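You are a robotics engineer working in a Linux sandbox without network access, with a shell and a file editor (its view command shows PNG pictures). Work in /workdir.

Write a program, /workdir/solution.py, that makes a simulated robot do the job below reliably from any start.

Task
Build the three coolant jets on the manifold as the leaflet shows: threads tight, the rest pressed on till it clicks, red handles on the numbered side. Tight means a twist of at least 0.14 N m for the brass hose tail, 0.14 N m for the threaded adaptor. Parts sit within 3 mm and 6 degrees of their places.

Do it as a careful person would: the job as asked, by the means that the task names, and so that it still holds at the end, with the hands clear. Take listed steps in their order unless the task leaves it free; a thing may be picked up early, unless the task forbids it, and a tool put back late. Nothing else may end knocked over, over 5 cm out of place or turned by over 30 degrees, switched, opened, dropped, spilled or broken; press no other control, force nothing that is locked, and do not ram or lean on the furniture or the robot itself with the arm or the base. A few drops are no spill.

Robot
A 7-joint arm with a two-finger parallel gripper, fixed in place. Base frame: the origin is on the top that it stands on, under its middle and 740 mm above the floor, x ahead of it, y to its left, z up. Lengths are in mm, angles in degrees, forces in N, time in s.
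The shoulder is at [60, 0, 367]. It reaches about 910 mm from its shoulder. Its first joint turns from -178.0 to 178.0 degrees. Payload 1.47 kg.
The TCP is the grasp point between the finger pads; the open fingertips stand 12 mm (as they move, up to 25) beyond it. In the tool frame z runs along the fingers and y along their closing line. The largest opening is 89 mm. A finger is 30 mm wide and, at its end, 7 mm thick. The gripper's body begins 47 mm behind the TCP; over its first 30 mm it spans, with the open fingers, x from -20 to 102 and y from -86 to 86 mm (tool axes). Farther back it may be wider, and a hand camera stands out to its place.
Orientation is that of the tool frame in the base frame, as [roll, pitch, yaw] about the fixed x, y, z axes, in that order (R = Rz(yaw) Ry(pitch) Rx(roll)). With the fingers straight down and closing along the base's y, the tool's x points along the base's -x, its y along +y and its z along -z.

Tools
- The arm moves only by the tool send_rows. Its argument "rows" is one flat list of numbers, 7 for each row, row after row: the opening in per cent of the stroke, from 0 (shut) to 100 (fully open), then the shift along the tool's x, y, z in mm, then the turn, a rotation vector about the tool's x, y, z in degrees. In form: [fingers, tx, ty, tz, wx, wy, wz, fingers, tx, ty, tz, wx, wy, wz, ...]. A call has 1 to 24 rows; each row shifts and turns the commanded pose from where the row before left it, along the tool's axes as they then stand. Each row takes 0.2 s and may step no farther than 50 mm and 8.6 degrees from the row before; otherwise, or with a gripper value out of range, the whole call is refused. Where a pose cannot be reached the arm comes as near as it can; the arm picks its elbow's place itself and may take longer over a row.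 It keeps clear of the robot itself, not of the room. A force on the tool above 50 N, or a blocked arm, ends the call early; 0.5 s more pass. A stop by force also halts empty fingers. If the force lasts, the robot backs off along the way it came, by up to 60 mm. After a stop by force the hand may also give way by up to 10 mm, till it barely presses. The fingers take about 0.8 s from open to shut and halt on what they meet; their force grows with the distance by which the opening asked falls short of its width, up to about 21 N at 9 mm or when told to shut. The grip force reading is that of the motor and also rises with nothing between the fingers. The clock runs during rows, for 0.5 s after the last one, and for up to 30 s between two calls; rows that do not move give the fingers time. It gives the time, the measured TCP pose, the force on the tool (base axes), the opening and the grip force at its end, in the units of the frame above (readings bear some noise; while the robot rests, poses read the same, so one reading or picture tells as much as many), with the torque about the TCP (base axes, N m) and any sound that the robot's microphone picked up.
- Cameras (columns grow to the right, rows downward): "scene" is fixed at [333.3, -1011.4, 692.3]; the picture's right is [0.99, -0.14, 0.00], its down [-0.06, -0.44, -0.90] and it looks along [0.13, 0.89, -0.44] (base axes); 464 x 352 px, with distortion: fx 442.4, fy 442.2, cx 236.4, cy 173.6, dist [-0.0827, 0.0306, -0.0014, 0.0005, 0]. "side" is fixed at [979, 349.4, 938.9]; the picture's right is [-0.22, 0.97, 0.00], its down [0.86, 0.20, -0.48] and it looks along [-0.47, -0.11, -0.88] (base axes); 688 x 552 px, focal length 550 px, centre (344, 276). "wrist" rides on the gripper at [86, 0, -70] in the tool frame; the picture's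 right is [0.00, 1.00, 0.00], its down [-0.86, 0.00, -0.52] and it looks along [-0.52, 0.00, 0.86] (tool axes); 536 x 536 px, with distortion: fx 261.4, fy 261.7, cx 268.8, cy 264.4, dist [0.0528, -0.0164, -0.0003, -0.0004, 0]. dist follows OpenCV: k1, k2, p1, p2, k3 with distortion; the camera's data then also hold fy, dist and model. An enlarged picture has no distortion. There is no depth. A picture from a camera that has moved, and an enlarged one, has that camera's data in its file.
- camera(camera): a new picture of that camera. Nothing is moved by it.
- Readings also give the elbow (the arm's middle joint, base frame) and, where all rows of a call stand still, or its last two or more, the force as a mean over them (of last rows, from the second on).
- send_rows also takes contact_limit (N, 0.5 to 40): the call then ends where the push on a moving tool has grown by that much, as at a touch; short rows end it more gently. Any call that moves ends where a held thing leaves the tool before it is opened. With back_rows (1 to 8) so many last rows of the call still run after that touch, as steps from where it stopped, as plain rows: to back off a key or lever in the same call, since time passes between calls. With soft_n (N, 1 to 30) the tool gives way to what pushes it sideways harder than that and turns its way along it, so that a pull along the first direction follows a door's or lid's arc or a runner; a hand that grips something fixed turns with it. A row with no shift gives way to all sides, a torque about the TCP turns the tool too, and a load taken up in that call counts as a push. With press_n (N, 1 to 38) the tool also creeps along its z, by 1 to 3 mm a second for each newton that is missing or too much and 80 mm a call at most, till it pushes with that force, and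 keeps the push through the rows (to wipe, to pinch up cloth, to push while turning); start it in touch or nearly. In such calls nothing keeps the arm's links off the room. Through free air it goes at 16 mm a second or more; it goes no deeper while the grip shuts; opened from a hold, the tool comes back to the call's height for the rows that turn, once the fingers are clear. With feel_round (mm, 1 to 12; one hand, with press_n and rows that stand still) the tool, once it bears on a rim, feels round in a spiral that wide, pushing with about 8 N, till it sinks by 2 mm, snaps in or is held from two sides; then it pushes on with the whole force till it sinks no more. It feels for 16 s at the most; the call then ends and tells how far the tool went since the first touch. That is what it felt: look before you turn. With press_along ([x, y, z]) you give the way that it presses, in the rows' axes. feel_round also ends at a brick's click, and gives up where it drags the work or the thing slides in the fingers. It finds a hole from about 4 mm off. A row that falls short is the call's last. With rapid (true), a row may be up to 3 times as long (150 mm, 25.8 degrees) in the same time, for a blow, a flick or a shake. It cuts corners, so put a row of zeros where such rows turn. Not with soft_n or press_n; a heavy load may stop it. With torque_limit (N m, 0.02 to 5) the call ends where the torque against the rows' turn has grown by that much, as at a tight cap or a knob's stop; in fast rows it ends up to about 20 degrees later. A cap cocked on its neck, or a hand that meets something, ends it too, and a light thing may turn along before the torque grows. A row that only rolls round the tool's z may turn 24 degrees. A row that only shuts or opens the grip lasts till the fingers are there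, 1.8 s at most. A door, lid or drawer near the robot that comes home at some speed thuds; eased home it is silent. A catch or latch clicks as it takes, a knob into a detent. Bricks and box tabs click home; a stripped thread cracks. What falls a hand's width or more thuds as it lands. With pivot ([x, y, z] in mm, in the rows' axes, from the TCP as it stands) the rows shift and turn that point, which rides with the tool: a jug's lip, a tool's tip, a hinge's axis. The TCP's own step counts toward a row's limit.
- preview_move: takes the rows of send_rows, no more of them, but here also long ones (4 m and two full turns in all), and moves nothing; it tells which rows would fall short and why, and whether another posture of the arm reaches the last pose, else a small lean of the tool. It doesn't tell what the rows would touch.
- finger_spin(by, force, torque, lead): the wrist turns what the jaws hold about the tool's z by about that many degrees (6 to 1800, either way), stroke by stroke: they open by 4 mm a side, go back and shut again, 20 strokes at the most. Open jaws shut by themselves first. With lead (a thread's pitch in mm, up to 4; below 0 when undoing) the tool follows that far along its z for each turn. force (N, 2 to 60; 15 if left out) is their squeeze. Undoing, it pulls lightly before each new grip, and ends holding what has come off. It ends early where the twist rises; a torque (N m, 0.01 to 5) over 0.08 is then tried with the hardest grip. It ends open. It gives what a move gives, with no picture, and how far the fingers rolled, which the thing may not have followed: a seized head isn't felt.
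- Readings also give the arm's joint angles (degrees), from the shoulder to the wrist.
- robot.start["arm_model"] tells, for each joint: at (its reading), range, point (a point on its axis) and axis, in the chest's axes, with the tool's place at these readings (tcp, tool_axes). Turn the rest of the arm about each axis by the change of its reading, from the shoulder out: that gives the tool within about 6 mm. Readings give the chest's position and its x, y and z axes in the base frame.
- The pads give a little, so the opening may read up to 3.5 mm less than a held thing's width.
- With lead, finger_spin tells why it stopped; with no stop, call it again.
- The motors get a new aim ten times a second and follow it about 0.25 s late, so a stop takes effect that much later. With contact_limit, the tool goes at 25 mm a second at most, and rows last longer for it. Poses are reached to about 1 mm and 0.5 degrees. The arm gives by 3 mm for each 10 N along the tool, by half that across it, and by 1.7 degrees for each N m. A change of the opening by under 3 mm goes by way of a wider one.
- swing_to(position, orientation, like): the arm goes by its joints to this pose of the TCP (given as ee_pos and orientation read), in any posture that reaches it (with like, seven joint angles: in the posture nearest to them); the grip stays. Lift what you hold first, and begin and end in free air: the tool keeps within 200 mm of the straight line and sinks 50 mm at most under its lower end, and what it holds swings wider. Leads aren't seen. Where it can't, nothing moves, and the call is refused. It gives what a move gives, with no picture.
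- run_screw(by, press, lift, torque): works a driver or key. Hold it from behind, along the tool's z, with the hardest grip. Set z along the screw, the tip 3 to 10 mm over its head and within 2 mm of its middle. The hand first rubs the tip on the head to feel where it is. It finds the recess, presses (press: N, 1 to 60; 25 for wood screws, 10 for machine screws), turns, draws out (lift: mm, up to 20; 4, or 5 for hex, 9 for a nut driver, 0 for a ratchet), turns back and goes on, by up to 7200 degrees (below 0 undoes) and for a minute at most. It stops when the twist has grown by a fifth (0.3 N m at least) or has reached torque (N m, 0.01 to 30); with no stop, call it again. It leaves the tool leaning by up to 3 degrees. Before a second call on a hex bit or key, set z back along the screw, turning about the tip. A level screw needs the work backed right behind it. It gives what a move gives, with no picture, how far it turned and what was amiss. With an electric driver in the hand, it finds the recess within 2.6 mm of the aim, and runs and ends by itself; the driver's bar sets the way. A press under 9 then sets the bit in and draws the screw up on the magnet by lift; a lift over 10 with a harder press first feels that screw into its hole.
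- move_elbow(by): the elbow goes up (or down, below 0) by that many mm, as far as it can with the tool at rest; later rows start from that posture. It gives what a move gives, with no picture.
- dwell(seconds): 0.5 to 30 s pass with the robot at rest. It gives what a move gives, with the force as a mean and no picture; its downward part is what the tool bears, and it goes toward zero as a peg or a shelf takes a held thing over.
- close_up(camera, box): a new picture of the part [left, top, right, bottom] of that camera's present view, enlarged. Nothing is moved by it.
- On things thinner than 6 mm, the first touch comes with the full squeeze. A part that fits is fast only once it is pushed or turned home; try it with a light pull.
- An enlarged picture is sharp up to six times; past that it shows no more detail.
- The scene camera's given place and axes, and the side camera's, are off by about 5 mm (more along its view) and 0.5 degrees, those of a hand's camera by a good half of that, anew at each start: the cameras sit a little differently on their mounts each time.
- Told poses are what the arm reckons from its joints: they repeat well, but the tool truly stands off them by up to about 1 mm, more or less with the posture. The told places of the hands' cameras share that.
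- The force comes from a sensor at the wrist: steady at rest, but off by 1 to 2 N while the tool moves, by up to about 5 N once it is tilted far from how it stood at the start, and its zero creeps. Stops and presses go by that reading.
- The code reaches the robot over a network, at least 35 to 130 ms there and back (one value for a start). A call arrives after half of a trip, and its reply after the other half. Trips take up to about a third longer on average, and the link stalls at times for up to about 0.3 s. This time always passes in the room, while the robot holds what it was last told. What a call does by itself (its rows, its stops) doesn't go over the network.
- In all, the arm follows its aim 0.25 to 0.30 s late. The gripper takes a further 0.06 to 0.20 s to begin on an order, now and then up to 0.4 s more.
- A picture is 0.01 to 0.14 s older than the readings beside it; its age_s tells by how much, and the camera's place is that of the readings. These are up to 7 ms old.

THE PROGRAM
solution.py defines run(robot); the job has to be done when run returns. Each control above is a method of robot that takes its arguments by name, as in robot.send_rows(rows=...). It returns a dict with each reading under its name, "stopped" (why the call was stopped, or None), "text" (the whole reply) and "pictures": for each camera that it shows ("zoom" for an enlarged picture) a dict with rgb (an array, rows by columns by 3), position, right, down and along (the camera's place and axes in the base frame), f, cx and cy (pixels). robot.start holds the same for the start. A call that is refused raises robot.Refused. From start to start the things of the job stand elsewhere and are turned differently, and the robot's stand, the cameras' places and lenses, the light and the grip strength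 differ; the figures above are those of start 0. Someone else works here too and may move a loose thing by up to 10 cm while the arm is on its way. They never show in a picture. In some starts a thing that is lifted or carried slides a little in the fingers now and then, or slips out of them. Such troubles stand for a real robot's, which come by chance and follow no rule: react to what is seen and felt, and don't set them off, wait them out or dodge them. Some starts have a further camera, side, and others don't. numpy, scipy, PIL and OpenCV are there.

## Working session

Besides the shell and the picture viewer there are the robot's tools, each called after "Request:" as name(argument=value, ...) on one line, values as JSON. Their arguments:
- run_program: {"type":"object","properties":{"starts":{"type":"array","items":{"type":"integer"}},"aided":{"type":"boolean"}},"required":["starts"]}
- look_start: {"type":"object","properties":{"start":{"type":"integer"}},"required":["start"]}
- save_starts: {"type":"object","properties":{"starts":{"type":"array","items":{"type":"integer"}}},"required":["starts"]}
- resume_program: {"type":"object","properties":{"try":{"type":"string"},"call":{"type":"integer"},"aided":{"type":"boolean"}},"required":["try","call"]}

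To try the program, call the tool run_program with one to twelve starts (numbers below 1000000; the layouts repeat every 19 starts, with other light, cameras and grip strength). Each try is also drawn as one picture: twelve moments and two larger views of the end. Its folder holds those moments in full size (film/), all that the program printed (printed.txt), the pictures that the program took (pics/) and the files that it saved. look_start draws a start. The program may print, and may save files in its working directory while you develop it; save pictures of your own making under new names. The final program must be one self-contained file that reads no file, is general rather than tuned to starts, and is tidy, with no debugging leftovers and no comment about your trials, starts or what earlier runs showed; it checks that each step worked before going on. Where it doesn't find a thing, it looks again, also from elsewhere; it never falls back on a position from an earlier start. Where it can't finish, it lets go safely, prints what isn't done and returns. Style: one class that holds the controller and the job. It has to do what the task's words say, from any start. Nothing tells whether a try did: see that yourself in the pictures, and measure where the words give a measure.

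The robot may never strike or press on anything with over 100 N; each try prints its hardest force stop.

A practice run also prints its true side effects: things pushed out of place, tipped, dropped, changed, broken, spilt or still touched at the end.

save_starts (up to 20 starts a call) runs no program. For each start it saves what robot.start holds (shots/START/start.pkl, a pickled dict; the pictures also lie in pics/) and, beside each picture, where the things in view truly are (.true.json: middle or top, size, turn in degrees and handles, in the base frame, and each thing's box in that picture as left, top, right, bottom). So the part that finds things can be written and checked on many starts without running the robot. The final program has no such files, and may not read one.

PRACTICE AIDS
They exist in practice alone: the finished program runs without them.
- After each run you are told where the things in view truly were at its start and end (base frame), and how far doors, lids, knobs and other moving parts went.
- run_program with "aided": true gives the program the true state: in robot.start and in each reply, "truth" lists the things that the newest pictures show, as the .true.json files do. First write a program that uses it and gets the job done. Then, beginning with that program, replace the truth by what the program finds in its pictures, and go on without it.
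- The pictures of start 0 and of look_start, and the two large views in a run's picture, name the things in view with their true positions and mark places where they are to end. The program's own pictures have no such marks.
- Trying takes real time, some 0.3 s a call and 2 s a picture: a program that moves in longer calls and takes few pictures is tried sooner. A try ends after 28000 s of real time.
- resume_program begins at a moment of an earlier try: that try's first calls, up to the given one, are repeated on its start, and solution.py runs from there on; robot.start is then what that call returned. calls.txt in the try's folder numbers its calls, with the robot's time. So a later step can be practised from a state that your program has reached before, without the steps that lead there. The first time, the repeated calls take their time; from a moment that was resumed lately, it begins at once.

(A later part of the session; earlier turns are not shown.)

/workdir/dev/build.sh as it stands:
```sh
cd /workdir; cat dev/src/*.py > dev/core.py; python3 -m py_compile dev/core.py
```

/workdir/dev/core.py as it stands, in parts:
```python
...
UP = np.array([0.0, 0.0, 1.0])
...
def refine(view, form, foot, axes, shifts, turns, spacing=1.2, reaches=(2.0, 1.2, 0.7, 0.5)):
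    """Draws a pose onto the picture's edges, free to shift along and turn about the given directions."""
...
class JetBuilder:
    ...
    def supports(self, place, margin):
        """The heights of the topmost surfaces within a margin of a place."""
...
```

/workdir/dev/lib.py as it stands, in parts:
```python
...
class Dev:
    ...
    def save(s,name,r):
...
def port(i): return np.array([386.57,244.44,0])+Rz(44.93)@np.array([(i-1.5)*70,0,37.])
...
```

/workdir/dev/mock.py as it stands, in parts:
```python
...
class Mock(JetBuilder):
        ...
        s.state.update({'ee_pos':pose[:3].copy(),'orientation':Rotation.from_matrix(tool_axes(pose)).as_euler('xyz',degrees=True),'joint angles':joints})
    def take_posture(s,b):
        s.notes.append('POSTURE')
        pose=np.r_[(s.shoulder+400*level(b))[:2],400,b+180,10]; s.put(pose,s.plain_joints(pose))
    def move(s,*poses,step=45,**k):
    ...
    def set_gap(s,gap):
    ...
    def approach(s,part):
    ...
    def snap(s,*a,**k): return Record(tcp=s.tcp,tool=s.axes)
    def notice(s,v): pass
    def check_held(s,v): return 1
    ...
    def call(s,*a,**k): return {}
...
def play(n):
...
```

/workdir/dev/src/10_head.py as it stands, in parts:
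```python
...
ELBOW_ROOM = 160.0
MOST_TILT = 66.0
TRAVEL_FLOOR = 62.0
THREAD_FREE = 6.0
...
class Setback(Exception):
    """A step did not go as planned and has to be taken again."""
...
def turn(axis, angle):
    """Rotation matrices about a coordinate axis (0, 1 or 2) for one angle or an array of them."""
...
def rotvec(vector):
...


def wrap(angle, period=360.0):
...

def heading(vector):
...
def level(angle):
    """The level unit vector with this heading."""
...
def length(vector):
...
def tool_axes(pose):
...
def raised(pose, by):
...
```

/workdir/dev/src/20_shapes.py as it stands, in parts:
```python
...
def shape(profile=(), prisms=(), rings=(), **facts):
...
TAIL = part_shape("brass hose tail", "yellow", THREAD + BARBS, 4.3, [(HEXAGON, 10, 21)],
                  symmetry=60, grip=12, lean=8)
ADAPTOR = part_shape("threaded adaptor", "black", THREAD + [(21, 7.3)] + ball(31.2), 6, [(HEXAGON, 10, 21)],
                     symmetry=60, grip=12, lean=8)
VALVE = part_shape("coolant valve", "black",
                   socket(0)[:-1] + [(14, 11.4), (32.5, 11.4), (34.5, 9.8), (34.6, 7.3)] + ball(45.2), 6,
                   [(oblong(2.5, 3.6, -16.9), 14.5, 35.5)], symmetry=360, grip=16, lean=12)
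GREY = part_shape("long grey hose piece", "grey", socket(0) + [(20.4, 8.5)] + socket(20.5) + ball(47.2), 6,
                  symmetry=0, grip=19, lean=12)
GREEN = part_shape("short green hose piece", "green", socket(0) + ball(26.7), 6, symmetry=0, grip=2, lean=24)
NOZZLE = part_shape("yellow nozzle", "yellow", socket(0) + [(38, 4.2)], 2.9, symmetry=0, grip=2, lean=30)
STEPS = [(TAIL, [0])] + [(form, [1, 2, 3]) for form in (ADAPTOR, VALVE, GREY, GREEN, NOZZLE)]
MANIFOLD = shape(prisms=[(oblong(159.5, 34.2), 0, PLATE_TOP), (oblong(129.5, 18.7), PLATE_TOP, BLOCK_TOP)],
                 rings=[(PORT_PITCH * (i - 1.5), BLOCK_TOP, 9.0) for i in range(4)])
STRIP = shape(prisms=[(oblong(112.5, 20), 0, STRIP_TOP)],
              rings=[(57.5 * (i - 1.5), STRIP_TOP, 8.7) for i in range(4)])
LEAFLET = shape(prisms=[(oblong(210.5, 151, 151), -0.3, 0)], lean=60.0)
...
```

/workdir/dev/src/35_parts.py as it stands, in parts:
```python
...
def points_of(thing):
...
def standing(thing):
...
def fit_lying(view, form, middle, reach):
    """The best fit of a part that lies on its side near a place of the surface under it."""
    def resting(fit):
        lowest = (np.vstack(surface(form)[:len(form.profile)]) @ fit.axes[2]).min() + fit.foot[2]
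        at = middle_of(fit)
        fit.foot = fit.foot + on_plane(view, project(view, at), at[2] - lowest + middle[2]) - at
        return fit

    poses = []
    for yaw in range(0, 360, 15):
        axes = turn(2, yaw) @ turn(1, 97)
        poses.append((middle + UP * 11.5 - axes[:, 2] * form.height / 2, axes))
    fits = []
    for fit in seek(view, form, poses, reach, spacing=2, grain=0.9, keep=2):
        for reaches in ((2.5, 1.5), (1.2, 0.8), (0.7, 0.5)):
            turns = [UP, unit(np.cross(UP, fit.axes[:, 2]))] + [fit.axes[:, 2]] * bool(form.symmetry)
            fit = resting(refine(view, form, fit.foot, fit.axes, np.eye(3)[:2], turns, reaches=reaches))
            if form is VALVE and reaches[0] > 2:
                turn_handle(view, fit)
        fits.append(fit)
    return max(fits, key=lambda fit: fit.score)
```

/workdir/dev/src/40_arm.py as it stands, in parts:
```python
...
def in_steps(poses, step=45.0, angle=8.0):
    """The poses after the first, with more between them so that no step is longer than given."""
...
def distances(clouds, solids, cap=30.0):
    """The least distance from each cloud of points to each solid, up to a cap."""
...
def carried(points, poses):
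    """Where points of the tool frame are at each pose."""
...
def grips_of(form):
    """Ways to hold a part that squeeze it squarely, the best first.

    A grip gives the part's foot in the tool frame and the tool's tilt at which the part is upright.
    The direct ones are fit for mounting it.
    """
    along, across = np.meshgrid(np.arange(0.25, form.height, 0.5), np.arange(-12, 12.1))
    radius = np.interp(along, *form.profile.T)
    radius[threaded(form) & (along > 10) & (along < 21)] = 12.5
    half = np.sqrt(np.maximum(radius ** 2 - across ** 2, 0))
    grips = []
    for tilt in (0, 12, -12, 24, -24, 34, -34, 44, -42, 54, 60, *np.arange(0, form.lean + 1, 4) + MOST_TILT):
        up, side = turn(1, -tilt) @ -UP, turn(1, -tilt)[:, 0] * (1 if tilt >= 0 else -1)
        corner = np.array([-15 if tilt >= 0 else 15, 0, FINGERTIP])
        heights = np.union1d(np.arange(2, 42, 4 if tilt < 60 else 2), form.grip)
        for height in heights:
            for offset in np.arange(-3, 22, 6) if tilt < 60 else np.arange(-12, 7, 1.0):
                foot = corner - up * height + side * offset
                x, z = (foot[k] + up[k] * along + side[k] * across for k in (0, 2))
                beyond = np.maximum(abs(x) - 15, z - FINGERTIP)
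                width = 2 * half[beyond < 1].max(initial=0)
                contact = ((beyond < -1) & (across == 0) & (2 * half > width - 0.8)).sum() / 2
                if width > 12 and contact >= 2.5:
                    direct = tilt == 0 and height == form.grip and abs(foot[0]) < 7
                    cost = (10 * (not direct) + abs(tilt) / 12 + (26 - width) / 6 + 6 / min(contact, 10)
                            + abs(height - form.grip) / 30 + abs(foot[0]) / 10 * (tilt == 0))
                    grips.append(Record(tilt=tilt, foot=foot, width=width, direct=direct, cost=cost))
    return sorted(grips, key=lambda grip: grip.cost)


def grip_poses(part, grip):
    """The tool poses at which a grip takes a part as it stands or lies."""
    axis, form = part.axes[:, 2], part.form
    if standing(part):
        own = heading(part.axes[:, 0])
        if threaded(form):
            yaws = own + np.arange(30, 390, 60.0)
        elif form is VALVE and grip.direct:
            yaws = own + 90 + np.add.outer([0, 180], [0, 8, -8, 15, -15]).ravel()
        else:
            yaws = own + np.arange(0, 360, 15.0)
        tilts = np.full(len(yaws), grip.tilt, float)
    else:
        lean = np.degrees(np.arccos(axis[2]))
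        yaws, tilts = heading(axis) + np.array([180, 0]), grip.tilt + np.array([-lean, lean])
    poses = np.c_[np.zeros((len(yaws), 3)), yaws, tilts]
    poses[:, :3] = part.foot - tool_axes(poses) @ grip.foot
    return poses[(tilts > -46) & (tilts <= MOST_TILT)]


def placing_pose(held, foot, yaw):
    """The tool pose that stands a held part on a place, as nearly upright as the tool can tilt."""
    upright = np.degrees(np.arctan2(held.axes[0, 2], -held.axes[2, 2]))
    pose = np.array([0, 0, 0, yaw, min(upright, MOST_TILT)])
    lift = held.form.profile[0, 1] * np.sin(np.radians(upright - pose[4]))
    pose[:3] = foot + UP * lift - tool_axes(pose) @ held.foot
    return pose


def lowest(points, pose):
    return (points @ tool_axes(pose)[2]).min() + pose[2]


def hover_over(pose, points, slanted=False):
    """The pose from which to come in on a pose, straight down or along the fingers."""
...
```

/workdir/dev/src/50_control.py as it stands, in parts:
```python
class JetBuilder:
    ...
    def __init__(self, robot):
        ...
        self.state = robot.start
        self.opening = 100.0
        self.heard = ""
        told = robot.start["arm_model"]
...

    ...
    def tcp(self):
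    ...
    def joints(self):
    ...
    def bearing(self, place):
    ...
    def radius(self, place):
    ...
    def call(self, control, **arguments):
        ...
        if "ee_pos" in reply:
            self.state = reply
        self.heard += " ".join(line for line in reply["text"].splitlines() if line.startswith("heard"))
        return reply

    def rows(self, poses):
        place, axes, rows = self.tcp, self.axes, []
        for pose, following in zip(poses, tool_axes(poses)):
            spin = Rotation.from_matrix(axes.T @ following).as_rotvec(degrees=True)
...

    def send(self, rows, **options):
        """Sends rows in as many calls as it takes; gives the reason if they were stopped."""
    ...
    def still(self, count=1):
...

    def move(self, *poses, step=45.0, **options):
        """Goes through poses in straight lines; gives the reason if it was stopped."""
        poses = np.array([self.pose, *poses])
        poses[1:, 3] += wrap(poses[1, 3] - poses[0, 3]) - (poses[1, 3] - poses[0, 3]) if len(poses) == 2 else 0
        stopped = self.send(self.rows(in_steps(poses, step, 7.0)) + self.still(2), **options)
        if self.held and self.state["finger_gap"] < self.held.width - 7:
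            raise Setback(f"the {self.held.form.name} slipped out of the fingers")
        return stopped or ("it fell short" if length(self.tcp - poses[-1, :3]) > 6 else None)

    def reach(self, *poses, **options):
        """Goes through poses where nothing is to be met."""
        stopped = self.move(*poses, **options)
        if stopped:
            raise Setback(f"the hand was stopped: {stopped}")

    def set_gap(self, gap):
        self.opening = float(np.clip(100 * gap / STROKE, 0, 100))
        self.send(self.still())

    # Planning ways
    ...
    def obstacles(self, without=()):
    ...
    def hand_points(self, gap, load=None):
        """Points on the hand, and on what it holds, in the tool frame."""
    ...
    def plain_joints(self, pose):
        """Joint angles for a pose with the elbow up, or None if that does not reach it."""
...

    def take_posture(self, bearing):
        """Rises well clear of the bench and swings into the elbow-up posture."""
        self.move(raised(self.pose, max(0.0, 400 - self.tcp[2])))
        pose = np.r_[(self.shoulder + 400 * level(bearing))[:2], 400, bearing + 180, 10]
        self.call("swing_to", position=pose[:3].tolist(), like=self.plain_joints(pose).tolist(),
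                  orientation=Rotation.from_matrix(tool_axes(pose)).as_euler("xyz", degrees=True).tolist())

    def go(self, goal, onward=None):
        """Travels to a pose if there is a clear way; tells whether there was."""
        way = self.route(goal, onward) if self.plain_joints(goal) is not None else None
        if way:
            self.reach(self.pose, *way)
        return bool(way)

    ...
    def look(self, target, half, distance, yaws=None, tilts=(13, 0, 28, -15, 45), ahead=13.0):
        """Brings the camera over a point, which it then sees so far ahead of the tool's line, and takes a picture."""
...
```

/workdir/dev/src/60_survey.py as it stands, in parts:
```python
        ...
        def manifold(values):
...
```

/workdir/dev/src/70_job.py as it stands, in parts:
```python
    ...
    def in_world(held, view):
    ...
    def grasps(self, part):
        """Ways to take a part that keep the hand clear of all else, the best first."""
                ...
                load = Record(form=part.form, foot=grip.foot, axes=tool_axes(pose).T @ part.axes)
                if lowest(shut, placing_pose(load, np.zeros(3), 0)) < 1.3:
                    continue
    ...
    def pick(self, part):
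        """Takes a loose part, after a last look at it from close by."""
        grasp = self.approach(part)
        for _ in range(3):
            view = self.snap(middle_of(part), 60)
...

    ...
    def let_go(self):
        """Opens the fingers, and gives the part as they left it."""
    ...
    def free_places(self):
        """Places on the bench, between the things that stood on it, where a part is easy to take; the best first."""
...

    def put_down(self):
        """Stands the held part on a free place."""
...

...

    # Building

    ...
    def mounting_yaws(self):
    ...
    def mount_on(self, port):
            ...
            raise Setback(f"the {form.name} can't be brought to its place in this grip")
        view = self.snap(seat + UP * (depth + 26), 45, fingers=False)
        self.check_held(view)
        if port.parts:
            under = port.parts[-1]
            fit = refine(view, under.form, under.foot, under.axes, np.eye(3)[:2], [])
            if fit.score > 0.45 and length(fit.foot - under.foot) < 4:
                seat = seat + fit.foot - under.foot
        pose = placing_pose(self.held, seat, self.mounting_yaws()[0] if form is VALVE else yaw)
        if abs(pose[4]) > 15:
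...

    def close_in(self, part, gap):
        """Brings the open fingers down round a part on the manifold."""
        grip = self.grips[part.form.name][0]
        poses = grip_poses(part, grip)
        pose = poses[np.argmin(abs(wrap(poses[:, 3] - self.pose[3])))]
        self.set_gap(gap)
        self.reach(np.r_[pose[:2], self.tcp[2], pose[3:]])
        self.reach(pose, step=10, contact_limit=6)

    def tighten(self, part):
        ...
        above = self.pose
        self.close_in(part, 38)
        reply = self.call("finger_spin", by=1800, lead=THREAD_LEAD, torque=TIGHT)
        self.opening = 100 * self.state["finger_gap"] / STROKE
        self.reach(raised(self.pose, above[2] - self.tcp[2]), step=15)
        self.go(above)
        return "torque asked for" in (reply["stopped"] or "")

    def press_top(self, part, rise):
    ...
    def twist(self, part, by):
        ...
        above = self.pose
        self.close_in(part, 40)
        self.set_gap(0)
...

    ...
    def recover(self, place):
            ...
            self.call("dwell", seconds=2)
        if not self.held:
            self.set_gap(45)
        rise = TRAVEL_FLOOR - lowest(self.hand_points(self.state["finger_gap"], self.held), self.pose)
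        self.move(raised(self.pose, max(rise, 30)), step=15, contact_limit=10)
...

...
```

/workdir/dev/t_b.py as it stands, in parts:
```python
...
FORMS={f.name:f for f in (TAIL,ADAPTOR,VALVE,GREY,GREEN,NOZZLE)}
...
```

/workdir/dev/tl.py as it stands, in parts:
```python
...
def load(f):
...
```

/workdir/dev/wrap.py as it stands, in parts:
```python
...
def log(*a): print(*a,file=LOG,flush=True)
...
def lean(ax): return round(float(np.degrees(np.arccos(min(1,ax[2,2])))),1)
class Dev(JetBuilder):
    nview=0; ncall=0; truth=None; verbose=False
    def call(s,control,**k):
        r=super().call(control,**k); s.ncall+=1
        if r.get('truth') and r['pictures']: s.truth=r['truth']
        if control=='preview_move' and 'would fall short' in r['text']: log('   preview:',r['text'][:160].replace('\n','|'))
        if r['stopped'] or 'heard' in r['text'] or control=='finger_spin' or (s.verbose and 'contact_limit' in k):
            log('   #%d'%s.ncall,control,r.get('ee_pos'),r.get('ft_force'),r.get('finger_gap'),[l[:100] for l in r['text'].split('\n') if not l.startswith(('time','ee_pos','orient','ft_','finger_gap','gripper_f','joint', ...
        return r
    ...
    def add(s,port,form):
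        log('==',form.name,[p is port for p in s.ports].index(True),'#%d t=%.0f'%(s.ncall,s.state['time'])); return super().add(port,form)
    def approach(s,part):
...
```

View /workdir/m1.png

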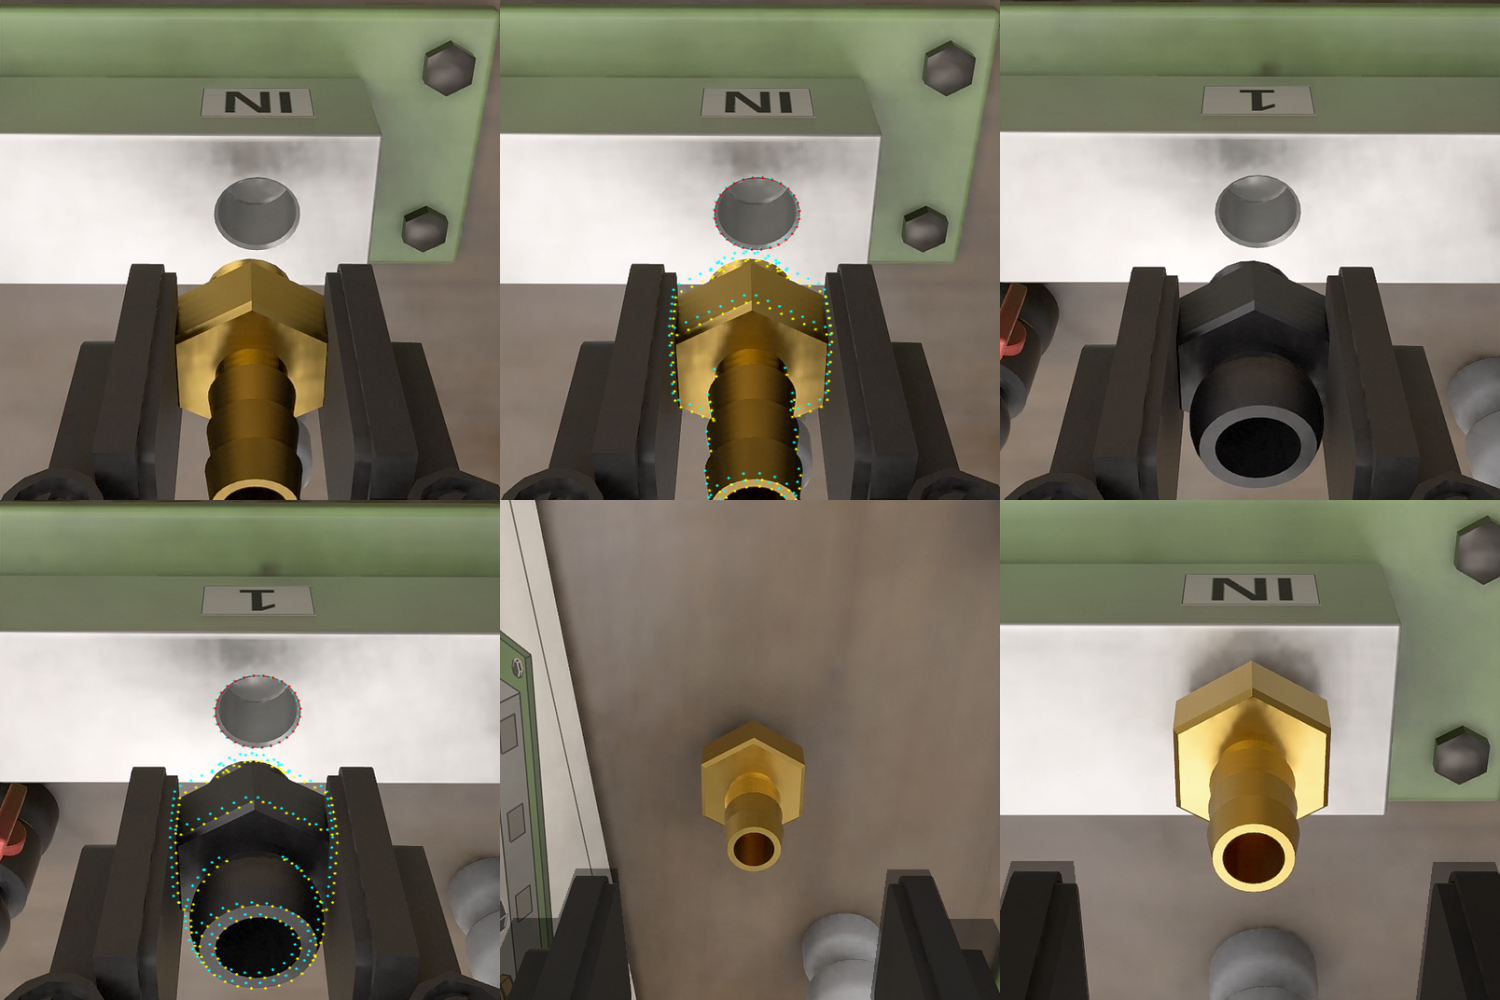

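```bash
cd /workdir; python3 - <<'E'
p='dev/src/20_shapes.py'; s=open(p).read()
s=s.replace('STRIP = shape(','PORT = shape(rings=[(0, 0, 9.0)])\nSTRIP = shape(')
open(p,'w').write(s)
p='dev/src/50_control.py'; s=open(p).read()
s=s.replace("        self.opening = 100.0\n","        self.commanded = self.tcp, self.axes\n        self.opening = 100.0\n")
s=s.replace('''            self.state = reply
''','''            self.state = reply
            if reply["stopped"] or control in ("swing_to", "finger_spin"):
                self.commanded = self.tcp, self.axes
''')
s=s.replace("        place, axes, rows = self.tcp, self.axes, []\n","        (place, axes), rows = self.commanded, []\n")
a=s.index('    def move(self'); b=s.index('    def reach(')
s=s[:a]+'''    def move(self, *poses, step=45.0, **options):
        """Goes through poses in straight lines; gives the reason if it was stopped."""
        poses = np.array([self.pose, *poses])
        poses[1:, 3] -= 360 * round((poses[1, 3] - poses[0, 3]) / 360)
        stopped = self.send(self.rows(in_steps(poses, step, 7.0)) + self.still(2), **options)
        if not stopped:
            self.reckon(poses[-1], 0.0 if abs(self.state["ft_force"][2]) > 4 else 0.3)
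        if self.held and self.state["finger_gap"] < self.held.width - 7:
            raise Setback(f"the {self.held.form.name} slipped out of the fingers")
        return stopped or ("it fell short" if length(self.tcp - poses[-1, :3]) > 6 else None)

    def reckon(self, goal, share):
        """Takes the commanded pose, from which rows count, to lie a share of the way from the goal to the reading."""
        axes = tool_axes(goal)
        share = 1.0 if share and length(self.tcp - goal[:3]) > 2 else share
        spin = Rotation.from_matrix(self.axes @ axes.T).as_rotvec(degrees=True)
        self.commanded = goal[:3] + share * (self.tcp - goal[:3]), rotvec(share * spin) @ axes

'''+s[b:]
a=s.index('    def take_posture'); b=s.index('    def go(self')
s=s[:a]+'''    def take_posture(self, bearing):
        """Rises well clear of the bench and swings into the elbow-up posture."""
        self.move(raised(self.pose, max(0.0, 330 - self.tcp[2])))
        pose = np.r_[(self.shoulder + 400 * level(bearing))[:2], max(330, min(self.tcp[2], 400)), bearing + 180, 10]
        self.call("swing_to", position=pose[:3].tolist(), like=self.plain_joints(pose).tolist(),
                  orientation=Rotation.from_matrix(tool_axes(pose)).as_euler("xyz", degrees=True).tolist())

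    def untwist(self):
        """Takes the elbow-up posture again if the arm has wound itself out of it."""
        if abs(self.joints[2]) > 50 or abs(self.joints[4]) > 80:
            self.take_posture(self.bearing(self.manifold.foot))

'''+s[b:]
open(p,'w').write(s)
p='dev/src/70_job.py'; s=open(p).read()
s=s.replace('''        grasp = self.approach(part)
        for _ in range(3):''','''        self.untwist()
        grasp = self.approach(part)
        for _ in range(3):''')
s=s.replace('''        view = self.snap(seat + UP * (depth + 26), 45, fingers=False)
        self.check_held(view)
        if port.parts:
            under = port.parts[-1]
            fit = refine(view, under.form, under.foot, under.axes, np.eye(3)[:2], [])
            if fit.score > 0.45 and length(fit.foot - under.foot) < 4:
                seat = seat + fit.foot - under.foot
''','''        view = self.snap(seat + UP * (depth + 14 + form.height / 2), 50, fingers=False)
        self.check_held(view)
        under = port.parts[-1] if port.parts else Record(form=PORT, foot=port.place, axes=np.eye(3))
        fit = refine(view, under.form, under.foot, under.axes, np.eye(3)[:2], [])
        if fit.score > 0.45 and length(fit.foot - under.foot) < 4:
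            seat = seat + fit.foot - under.foot
''')
s=s.replace('''    def close_in(self, part, gap):
        """Brings the open fingers down round a part on the manifold."""
        grip = self.grips[part.form.name][0]
        poses = grip_poses(part, grip)
        pose = poses[np.argmin(abs(wrap(poses[:, 3] - self.pose[3])))]
        self.set_gap(gap)
''','''    def close_in(self, part, gap, yaw):
        """Brings the open fingers down round a part on the manifold, at about this yaw."""
        poses = grip_poses(part, self.grips[part.form.name][0])
        pose = poses[np.argmin(abs(wrap(poses[:, 3] - yaw)))]
        self.set_gap(gap)
''')
s=s.replace("self.close_in(part, 38)","self.close_in(part, 38, self.bearing(part.foot) + 180 - self.spin_from)").replace("self.close_in(part, 40)","self.close_in(part, 40, above[3])")
s=s.replace('''        self.reach(raised(self.pose, above[2] - self.tcp[2]), step=15)
        self.go(above)
''','''        self.reach(raised(self.pose, above[2] - self.tcp[2]), step=15)
        self.untwist()
        self.go(above)
''')
s=s.replace('''        if not self.held:
            view = self.look(place * [1, 1, 0] + UP * 15, 150, 330)''','''        if not self.held:
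            self.untwist()
            view = self.look(place * [1, 1, 0] + UP * (max(self.supports(place, 15)) + 15), 150, 330)''')
open(p,'w').write(s)
p='dev/wrap.py'; s=open(p).read()
s=s.replace("        r=super().call(control,**k); s.ncall+=1\n","        j0=s.joints; r=super().call(control,**k); s.ncall+=1\n        if control in('finger_spin','swing_to'): log('   ',control,j0.round(),'->',s.joints.round(),s.state['elbow'],'t',s.state['time'])\n")
s=s.replace("l[:100] for","l[:170] for")
s=s.replace("        log('==',form.name,[p is port for p in s.ports].index(True),'#%d t=%.0f'%(s.ncall,s.state['time'])); return","""        n=[p is port for p in s.ports].index(True); s.spin_from=(-90,-30,30,-60)[n]; s.save()
        log('==',form.name,n,'#%d t=%.0f real=%.0f'%(s.ncall,s.state['time'],time.time()-T0)); return""")
s=s.replace("class Dev(","T0=time.time()\nFORMS={f.name:f for f in (TAIL,ADAPTOR,VALVE,GREY,GREEN,NOZZLE)}; FORMS.update(m=MANIFOLD,s=STRIP,l=LEAFLET)\nclass Dev(")
s+='''    def save(s):
        class P(pickle.Pickler):
            def persistent_id(_,o):
                if isinstance(o,Record):
                    if hasattr(o,'cache') and o is not s.lens: return 'view'
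                    return next((k for k,f in FORMS.items() if f is o),None)
        d={k:v for k,v in vars(s).items() if k not in('robot','grips','skins','state','last')}
        P(open('ck%03d.pkl'%s.ncall,'wb')).dump(d)
def resumed(robot,run,call):
    class U(pickle.Unpickler):
        def persistent_load(_,k): return FORMS.get(k)
    s=Dev.__new__(Dev); vars(s).update(U(open('/workdir/runs/%s/ck%03d.pkl'%(run,call),'rb')).load())
    s.robot=robot; s.state=robot.start; s.skins={}; s.grips={f.name:grips_of(f) for f,_ in STEPS}
    if 'ee_pos' not in s.state: s.call('dwell',seconds=.5)
    return s
def go_on(s):
    for k,(form,numbers) in enumerate(STEPS):
        for n in numbers:
            if len(s.ports[n].parts)<max(k,1) and not s.add(s.ports[n],form): log('FAILED'); return
'''
open(p,'w').write(s)
E
sh dev/build.sh; cat > solution.py <<'E'
import sys
sys.path.insert(0,'/workdir/dev')
from wrap import *
def run(robot):
    s=Dev(robot); s.verbose=True; t=time.time()
    s.run()
    log('real',time.time()-t,'sim',s.state['time'])
E
cp solution.py dev/sol_dev.py; cd dev; sed -i 's/def take_posture(s,b):/def reckon(s,*a): pass\n    def take_posture(s,b):/; s/if len(poses)==2: poses\[1,3\]=.*/poses[1:,3]-=360*round((poses[1,3]-poses[0,3])\/360)/' mock.py; (timeout 550 python3 mock.py 0 1 2 3 4 5 6 7 8 9 & timeout 550 python3 mock.py 10 11 12 13 14 15 16 17 18; wait) 2>&1 | cut -c1-420
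```

```text
10 OK 6s ['adaptor r728 gt12 t12 0s', 't valve r217 gt-12 t-12 1s', 'e piece r227 gt12 t12 1s', 'e piece r741 gt12 t12 0s', ' nozzle r787 gt24 t24 1s', ' nozzle r783 gt24 t24 1s']
0 OK 9s ['adaptor r165 gt-24 t-24 0s', 'adaptor r786 gt24 t24 0s', 't valve r196 gt-12 t-12 1s', 'POSTURE', 'e piece r223 gt12 t12 1s', 'e piece r147 gt-24 t-24 2s', 'e piece r735 gt12 t12 0s', ' nozzle r747 gt12 t12 0s']
1 OK 4s ['adaptor r724 gt12 t12 0s', 't valve r202 gt-12 t-12 1s', 'POSTURE', ' nozzle r731 gt12 t12 0s']
11 OK 9s ['adaptor r759 gt12 t12 0s', 't valve r142 gt-24 t-24 4s', 'POSTURE', 'e piece r186 gt-12 t-12 2s', ' nozzle r818 gt34 t34 1s']
2 OK 4s ['POSTURE', 't valve r192 gt-12 t-12 1s']
3 OK 3s ['POSTURE', ' nozzle r730 gt12 t12 0s', ' nozzle r758 gt12 t12 0s']
4 OK 7s ['se tail r217 gt-12 t-12 0s', 'adaptor r189 gt-12 t-12 0s', 'POSTURE', 'adaptor r175 gt-12 t-12 0s', "Trying again, as the coolant valve can't be brought to its place in this grip.", 't valve r195 gt-12 t-12 2s', 'e piece r205 gt-12 t-12 1s']
5 OK 5s ['t valve r202 gt-12 t-12 0s', "Trying again, as the coolant valve can't be brought to its place in this grip.", 'POSTURE', 'e piece r733 gt12 t12 0s', 'e piece r815 gt34 t34 1s', ' nozzle r723 gt12 t12 0s']
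12 OK 19s ['adaptor r189 gt-12 t-12 0s', 'POSTURE', 't valve r227 gt12 t12 1s', 't valve r149 gt-24 t-24 3s', 'Trying again, as the hand was stopped: IK.', 'e piece r166 gt-24 t-24 7s', 'e piece r765 gt24 t24 1s']
6 OK 7s ['adaptor r211 gt-12 t-12 0s', 't valve r165 gt-12 t-12 1s', 'POSTURE', 'e piece r213 gt-12 t-12 1s', 'e piece r221 gt12 t12 1s', 'e piece r814 gt34 t34 1s', ' nozzle r778 gt24 t24 1s']
13 OK 10s ['adaptor r226 gt12 t12 0s', 'POSTURE', 't valve r771 gt24 t24 1s', 'e piece r223 gt-12 t-12 1s', 'e piece r123 gt-34 t-34 1s', ' nozzle r177 gt-24 t-24 1s', ' nozzle r103 gt-24 t-24 2s']
7 OK 5s ['se tail r475 gt0 t0 0s', 'adaptor r760 gt24 t24 0s', 't valve r194 gt-12 t-12 1s', 'e piece r220 gt12 t12 0s', 'e piece r780 gt24 t24 1s', ' nozzle r748 gt12 t12 0s']
8 FAIL 1s ['Trying again, as no way was found to take a brass hose tail.']
9 OK 4s ['POSTURE', 'e piece r153 gt-24 t-24 1s']
14 OK 12s ['t valve r230 gt0 t0 8s', 't valve r213 gt-12 t-12 0s', 'e piece r735 gt12 t12 0s', ' nozzle r722 gt12 t12 0s']
15 OK 6s ['adaptor r484 gt24 t24 0s', 'POSTURE', 'e piece r167 gt-24 t-24 1s', ' nozzle r761 gt24 t24 1s', ' nozzle r813 gt34 t34 1s']
16 OK 6s ['t valve r222 gt12 t12 0s', 'e piece r218 gt-12 t-12 1s', 'POSTURE', 'e piece r737 gt12 t12 0s', ' nozzle r779 gt24 t24 1s', ' nozzle r759 gt12 t12 1s']
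17 OK 12s ['POSTURE', 't valve r174 gt-24 t-24 2s', 't valve r179 gt-12 t-12 3s', 'e piece r212 gt-12 t-12 1s', 'e piece r156 gt-24 t-24 1s', 'e piece r187 gt-12 t-12 0s', 'e piece r762 gt24 t24 1s', 'e piece r737 gt12 t12 0s']
18 OK 10s ['adaptor r830 gt34 t34 0s', 't valve r182 gt-24 t-24 2s', 't valve r206 gt-12 t-12 1s', 'POSTURE', 'e piece r141 gt-24 t-24 2s', 'e piece r812 gt34 t34 1s']
```

```bash
cd /workdir; python3 - <<'E'
p='dev/src/10_head.py'; s=open(p).read()
s=s.replace("MOST_TILT = 66.0\n","LEAST_TILT, MOST_TILT = -42.0, 66.0\nLYING_LEAN = 97.0\n")
open(p,'w').write(s)
p='dev/src/35_parts.py'; s=open(p).read()
s=s.replace("turn(1, 97)","turn(1, LYING_LEAN)")
open(p,'w').write(s)
p='dev/src/40_arm.py'; s=open(p).read()
s=s.replace('''    The direct ones are fit for mounting it.
''','''    The direct ones are fit for mounting it; those that lay it can only move it on its side.
''')
s=s.replace("*np.arange(0, form.lean + 1, 4) + MOST_TILT):","*np.arange(0, form.lean + 1, 4) + MOST_TILT, 90, 106, 125):")
s=s.replace('''        heights = np.union1d(np.arange(2, 42, 4 if tilt < 60 else 2), form.grip)
        for height in heights:
            for offset in np.arange(-3, 22, 6) if tilt < 60 else np.arange(-12, 7, 1.0):''','''        lays = tilt > MOST_TILT + form.lean
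        for height in np.arange(-14, 30, 4) if lays else np.union1d(np.arange(2, 42, 4 if tilt < 60 else 2), form.grip):
            for offset in np.arange(-3, 22, 6) if tilt < 60 else np.arange(-15, 7, 1.0):''')
s=s.replace("cost = (10 * (not direct) + abs(tilt)","cost = (10 * (not direct) + 10 * lays + abs(tilt)").replace("direct=direct, cost=cost))","direct=direct, lays=lays, cost=cost))")
s=s.replace("(tilts > -46) & (tilts <= MOST_TILT)","(tilts > LEAST_TILT - 4) & (tilts <= MOST_TILT)")
a=s.index('def placing_pose'); b=s.index('def lowest')
s=s[:a]+'''def placing_pose(held, foot, yaw):
    """The tool pose that stands a held part on a place, or lays it there if the tool can't tilt so far."""
    upright = np.degrees(np.arctan2(held.axes[0, 2], -held.axes[2, 2]))
    tilt = np.clip(upright, LEAST_TILT, MOST_TILT)
    if abs(upright - tilt) > held.form.lean + 5:
        tilt = upright - np.sign(upright) * LYING_LEAN
    pose = np.array([0, 0, 0, yaw, tilt])
    pose[:3] = np.r_[(foot - tool_axes(pose) @ held.foot)[:2], foot[2] - lowest(points_of(held), pose)]
    return pose


'''+s[b:]
open(p,'w').write(s)
p='dev/src/70_job.py'; s=open(p).read()
s=s.replace("if lowest(shut, placing_pose(load, np.zeros(3), 0)) < 1.3:","if not grip.lays and lowest(shut, placing_pose(load, np.zeros(3), 0)) < 1.3:")
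a=s.index('    def put_down'); b=s.index('    # Building')
s=s[:a]+'''    def left_at(self, pose):
        """How the held part comes to rest on the bench when it is let go at a pose."""
        part = self.in_world(self.held, Record(tcp=pose[:3], tool=tool_axes(pose)))
        if part.axes[2, 2] > 0.7:
            part.foot, part.axes = part.foot * [1, 1, 0], turn(2, heading(part.axes[:, 0]))
        return part

    def put_down(self):
        """Sets the held part down where it can be taken again in a better grip."""
        for place in self.free_places()[:150:3]:
            for yaw in self.bearing(place) + 180 + np.array([0, 30, -30, 60, -60, 90, -90, 130, -130]):
                pose, hover, room = self.landing(place, yaw)
                if room < 8 or self.plain_joints(pose) is None:
                    continue
                part = self.left_at(pose)
                again = next(self.grasps(part), None)
                if again and (again.grip.direct if standing(part) else not again.grip.lays) and self.go(hover, pose):
                    view = self.snap(place + UP * 45, 75, fingers=False)
                    self.check_held(view)
                    self.notice(view)
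                    pose, hover, room = self.landing(place, yaw)
                    if room < 4:
                        raise Setback("the place chosen for a part is not free")
                    self.reach(hover, raised(pose, 5), step=15)
                    self.move(raised(pose, -0.5), step=1.0, contact_limit=3)
                    self.loose.append(self.left_at(self.pose))
                    self.let_go()
                    self.reach(hover, step=15)
                    return
        raise Setback(f"no free place was found for a {self.held.form.name}")

    def landing(self, foot, yaw, without=()):
        """The pose that sets the held part on a place, the pose over it, and the open hand's room between."""
        pose, shut = placing_pose(self.held, foot, yaw), self.hand_points(self.held.width, self.held)
        pose[2] += max(0.0, 1.2 - lowest(self.hand_points(self.held.width), pose))
        hover = hover_over(pose, shut)
        clouds = carried(self.hand_points(self.held.width + 16), np.linspace(hover, pose, 6))
        return pose, hover, distances(clouds, self.obstacles(without)).min()

'''+s[b:]
open(p,'w').write(s)
E
sh dev/build.sh; cd dev; python3 mock.py 8; cat > t_f.py <<'E'
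from mock import *
class M(Mock):
    def mount_on(s,port):
        if s.held.form is VALVE:
            yaw=s.mounting_yaws()[0]; seat=s.seat(port,1); pose,_,room=s.landing(seat,yaw,port.parts)
            print(pose,round(room,1),s.radius(pose).round(),s.plain_joints(pose),s.plain_joints(raised(pose,37)),s.joints)
        super().mount_on(port)
import mock; mock.Mock=M; play(4)
E
python3 t_f.py
```

```text
8 OK 8s ['se tail r603 gt90 t-7 0s', 'se tail r626 gt70 t-27 0s', "Trying again, as the long grey hose piece can't be brought to its place in this grip.", 'POSTURE', 'e piece r752 gt12 t12 0s', ' nozzle r747 gt12 t12 0s', ' nozzle r796 gt24 t24 1s']
[ 360.5 -148.9   91.8   90.     0. ] 29.9 335.0 [-26.3   8.5   0.  156.4   0.   15.1  63.6] [-26.3  -0.1  -0.  156.9   0.   23.2  63.6] [  -2.4    2.6   -3.8  161.5    0.5   15.9 -165.7]
[ 430.5 -148.9   91.8   90.     0. ] 16.2 399.0 [-21.9  16.4   0.  143.7   0.   19.9  68.1] [-21.9   9.7   0.  143.8   0.   26.5  68.1] [  47.3  -11.2 -121.4  156.8  -29.6   19.7 -117.5]
[ 430.5 -148.9   91.8   90.     0. ] 16.2 399.0 [-21.9  16.4   0.  143.7   0.   19.9  68.1] [-21.9   9.7   0.  143.8   0.   26.5  68.1] [-38.9   3.8 -28.2 160.4   6.4  16.4  -4.6]
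[ 500.5 -148.9   91.8   90.     0. ] 16.2 465.0 [-18.7  24.4   0.  129.5   0.   26.   71.3] [-18.7  18.8   0.  129.8   0.   31.4  71.3] [  -9.1   -0.2  -64.   165.1   -0.7   15.  -119.6]
4 OK 7s ['se tail r217 gt-12 t-12 0s', 'adaptor r189 gt-12 t-12 0s', 'POSTURE', 'adaptor r175 gt-12 t-12 0s', "Trying again, as the coolant valve can't be brought to its place in this grip.", 't valve r195 gt-12 t-12 2s', 'e piece r205 gt-12 t-12 1s']
```

Request:
run_program(starts=[0,27], aided=true)

```text
start 0: the program ran to its end; ended at 173 s after 81 calls; force stops 0; side effects: none; picture: runs/014_start0/film.png
truly, at the start (base frame, mm): brass hose tail middle [272.0, 298.0, 23.0], turned -43.0 degrees; threaded adaptor middle [488.0, 112.0, 18.0], turned 27.0 degrees; threaded adaptor middle [224.0, -17.0, 18.0], turned 42.0 degrees; threaded adaptor middle [722.0, 423.0, 18.0], turned -60.0 degrees; coolant valve middle [372.0, 303.0, 25.0], turned 23.0 degrees; coolant valve middle [243.0, 76.0, 25.0], turned 172.0 degrees; coolant valve middle [357.0, 38.0, 25.0], turned 20.0 degrees; long grey hose piece middle [248.0, 228.0, 26.0], turned -33.0 degrees; long grey hose piece middle [164.0, -104.0, 26.0], turned -154.0 degrees; long grey hose piece middle [282.0, 21.0, 26.0], turned -132.0 degrees; short green hose piece middle [564.0, 328.0, 16.0], turned 102.0 degrees; short green hose piece middle [585.0, 448.0, 16.0], turned -13.0 degrees; short green hose piece middle [547.0, 551.0, 16.0], turned 122.0 degrees; yellow nozzle middle [506.0, 402.0, 19.0], turned 159.0 degrees; yellow nozzle middle [646.0, 463.0, 19.0], turned -15.0 degrees; yellow nozzle middle [671.0, 292.0, 19.0], turned 113.0 degrees
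truly, at the end (base frame, mm): brass hose tail middle [311.0, 170.0, 53.0], turned -135.0 degrees; threaded adaptor middle [488.0, 112.0, 18.0], turned 27.0 degrees; threaded adaptor middle [224.0, -17.0, 18.0], turned 42.0 degrees; threaded adaptor middle [722.0, 423.0, 18.0], turned -60.0 degrees; coolant valve middle [372.0, 303.0, 25.0], turned 23.0 degrees; coolant valve middle [243.0, 76.0, 25.0], turned 172.0 degrees; coolant valve middle [357.0, 38.0, 25.0], turned 20.0 degrees; long grey hose piece middle [248.0, 228.0, 26.0], turned -33.0 degrees; long grey hose piece middle [164.0, -104.0, 26.0], turned -154.0 degrees; long grey hose piece middle [282.0, 21.0, 26.0], turned -132.0 degrees; short green hose piece middle [564.0, 328.0, 16.0], turned 102.0 degrees; short green hose piece middle [585.0, 448.0, 16.0], turned -13.0 degrees; short green hose piece middle [547.0, 551.0, 16.0], turned 122.0 degrees; yellow nozzle middle [506.0, 402.0, 19.0], turned 159.0 degrees; yellow nozzle middle [646.0, 463.0, 19.0], turned -15.0 degrees; yellow nozzle middle [671.0, 292.0, 19.0], turned 113.0 degrees
Not done: the brass hose tail at port IN, and all that follows.

start 27: the program ran to its end; ended at 1190 s after 490 calls; force stops 0; side effects: none; picture: runs/014_start27/film.png
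truly, at the start (base frame, mm): brass hose tail middle [605.0, 307.0, 12.0], turned 133.0 degrees; threaded adaptor middle [692.0, 223.0, 18.0], turned 27.0 degrees; threaded adaptor middle [645.0, 335.0, 18.0], turned -32.0 degrees; threaded adaptor middle [621.0, 217.0, 18.0], turned 165.0 degrees; coolant valve middle [583.0, 54.0, 25.0], turned 37.0 degrees; coolant valve middle [518.0, 7.0, 25.0], turned -106.0 degrees; coolant valve middle [280.0, 85.0, 25.0], turned 42.0 degrees; long grey hose piece middle [373.0, -70.0, 26.0], turned -136.0 degrees; long grey hose piece middle [381.0, -128.0, 26.0], turned -138.0 degrees; long grey hose piece middle [373.0, 3.0, 26.0], turned -66.0 degrees; short green hose piece middle [386.0, 184.0, 16.0], turned -128.0 degrees; short green hose piece middle [696.0, 401.0, 16.0], turned 69.0 degrees; short green hose piece middle [422.0, 308.0, 16.0], turned -76.0 degrees; yellow nozzle middle [484.0, 375.0, 19.0], turned -92.0 degrees; yellow nozzle middle [744.0, 299.0, 19.0], turned -138.0 degrees; yellow nozzle middle [806.0, 278.0, 19.0], turned 147.0 degrees
truly, at the end (base frame, mm): brass hose tail middle [382.0, 99.0, 49.0], turned 134.0 degrees; threaded adaptor middle [481.0, 198.0, 44.0], turned -15.0 degrees; threaded adaptor middle [530.0, 248.0, 44.0], turned -74.0 degrees; threaded adaptor middle [431.0, 149.0, 44.0], turned 7.0 degrees; coolant valve middle [484.0, 195.0, 76.0], turned 46.0 degrees; coolant valve middle [435.0, 145.0, 76.0], turned 46.0 degrees; coolant valve middle [534.0, 245.0, 76.0], turned 46.0 degrees; long grey hose piece middle [481.0, 198.0, 116.0], turned -151.0 degrees; long grey hose piece middle [531.0, 248.0, 116.0], turned -153.0 degrees; long grey hose piece middle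 [432.0, 148.0, 116.0], turned -111.0 degrees; short green hose piece middle [481.0, 198.0, 147.0], turned 76.0 degrees; short green hose piece middle [531.0, 248.0, 147.0], turned -1.0 degrees; short green hose piece middle [432.0, 148.0, 147.0], turned -152.0 degrees; yellow nozzle middle [530.0, 248.0, 171.0], turned 177.0 degrees; yellow nozzle middle [431.0, 149.0, 170.0], turned 170.0 degrees; yellow nozzle middle [481.0, 198.0, 172.0], turned 96.0 degrees
The three jets are built.
```

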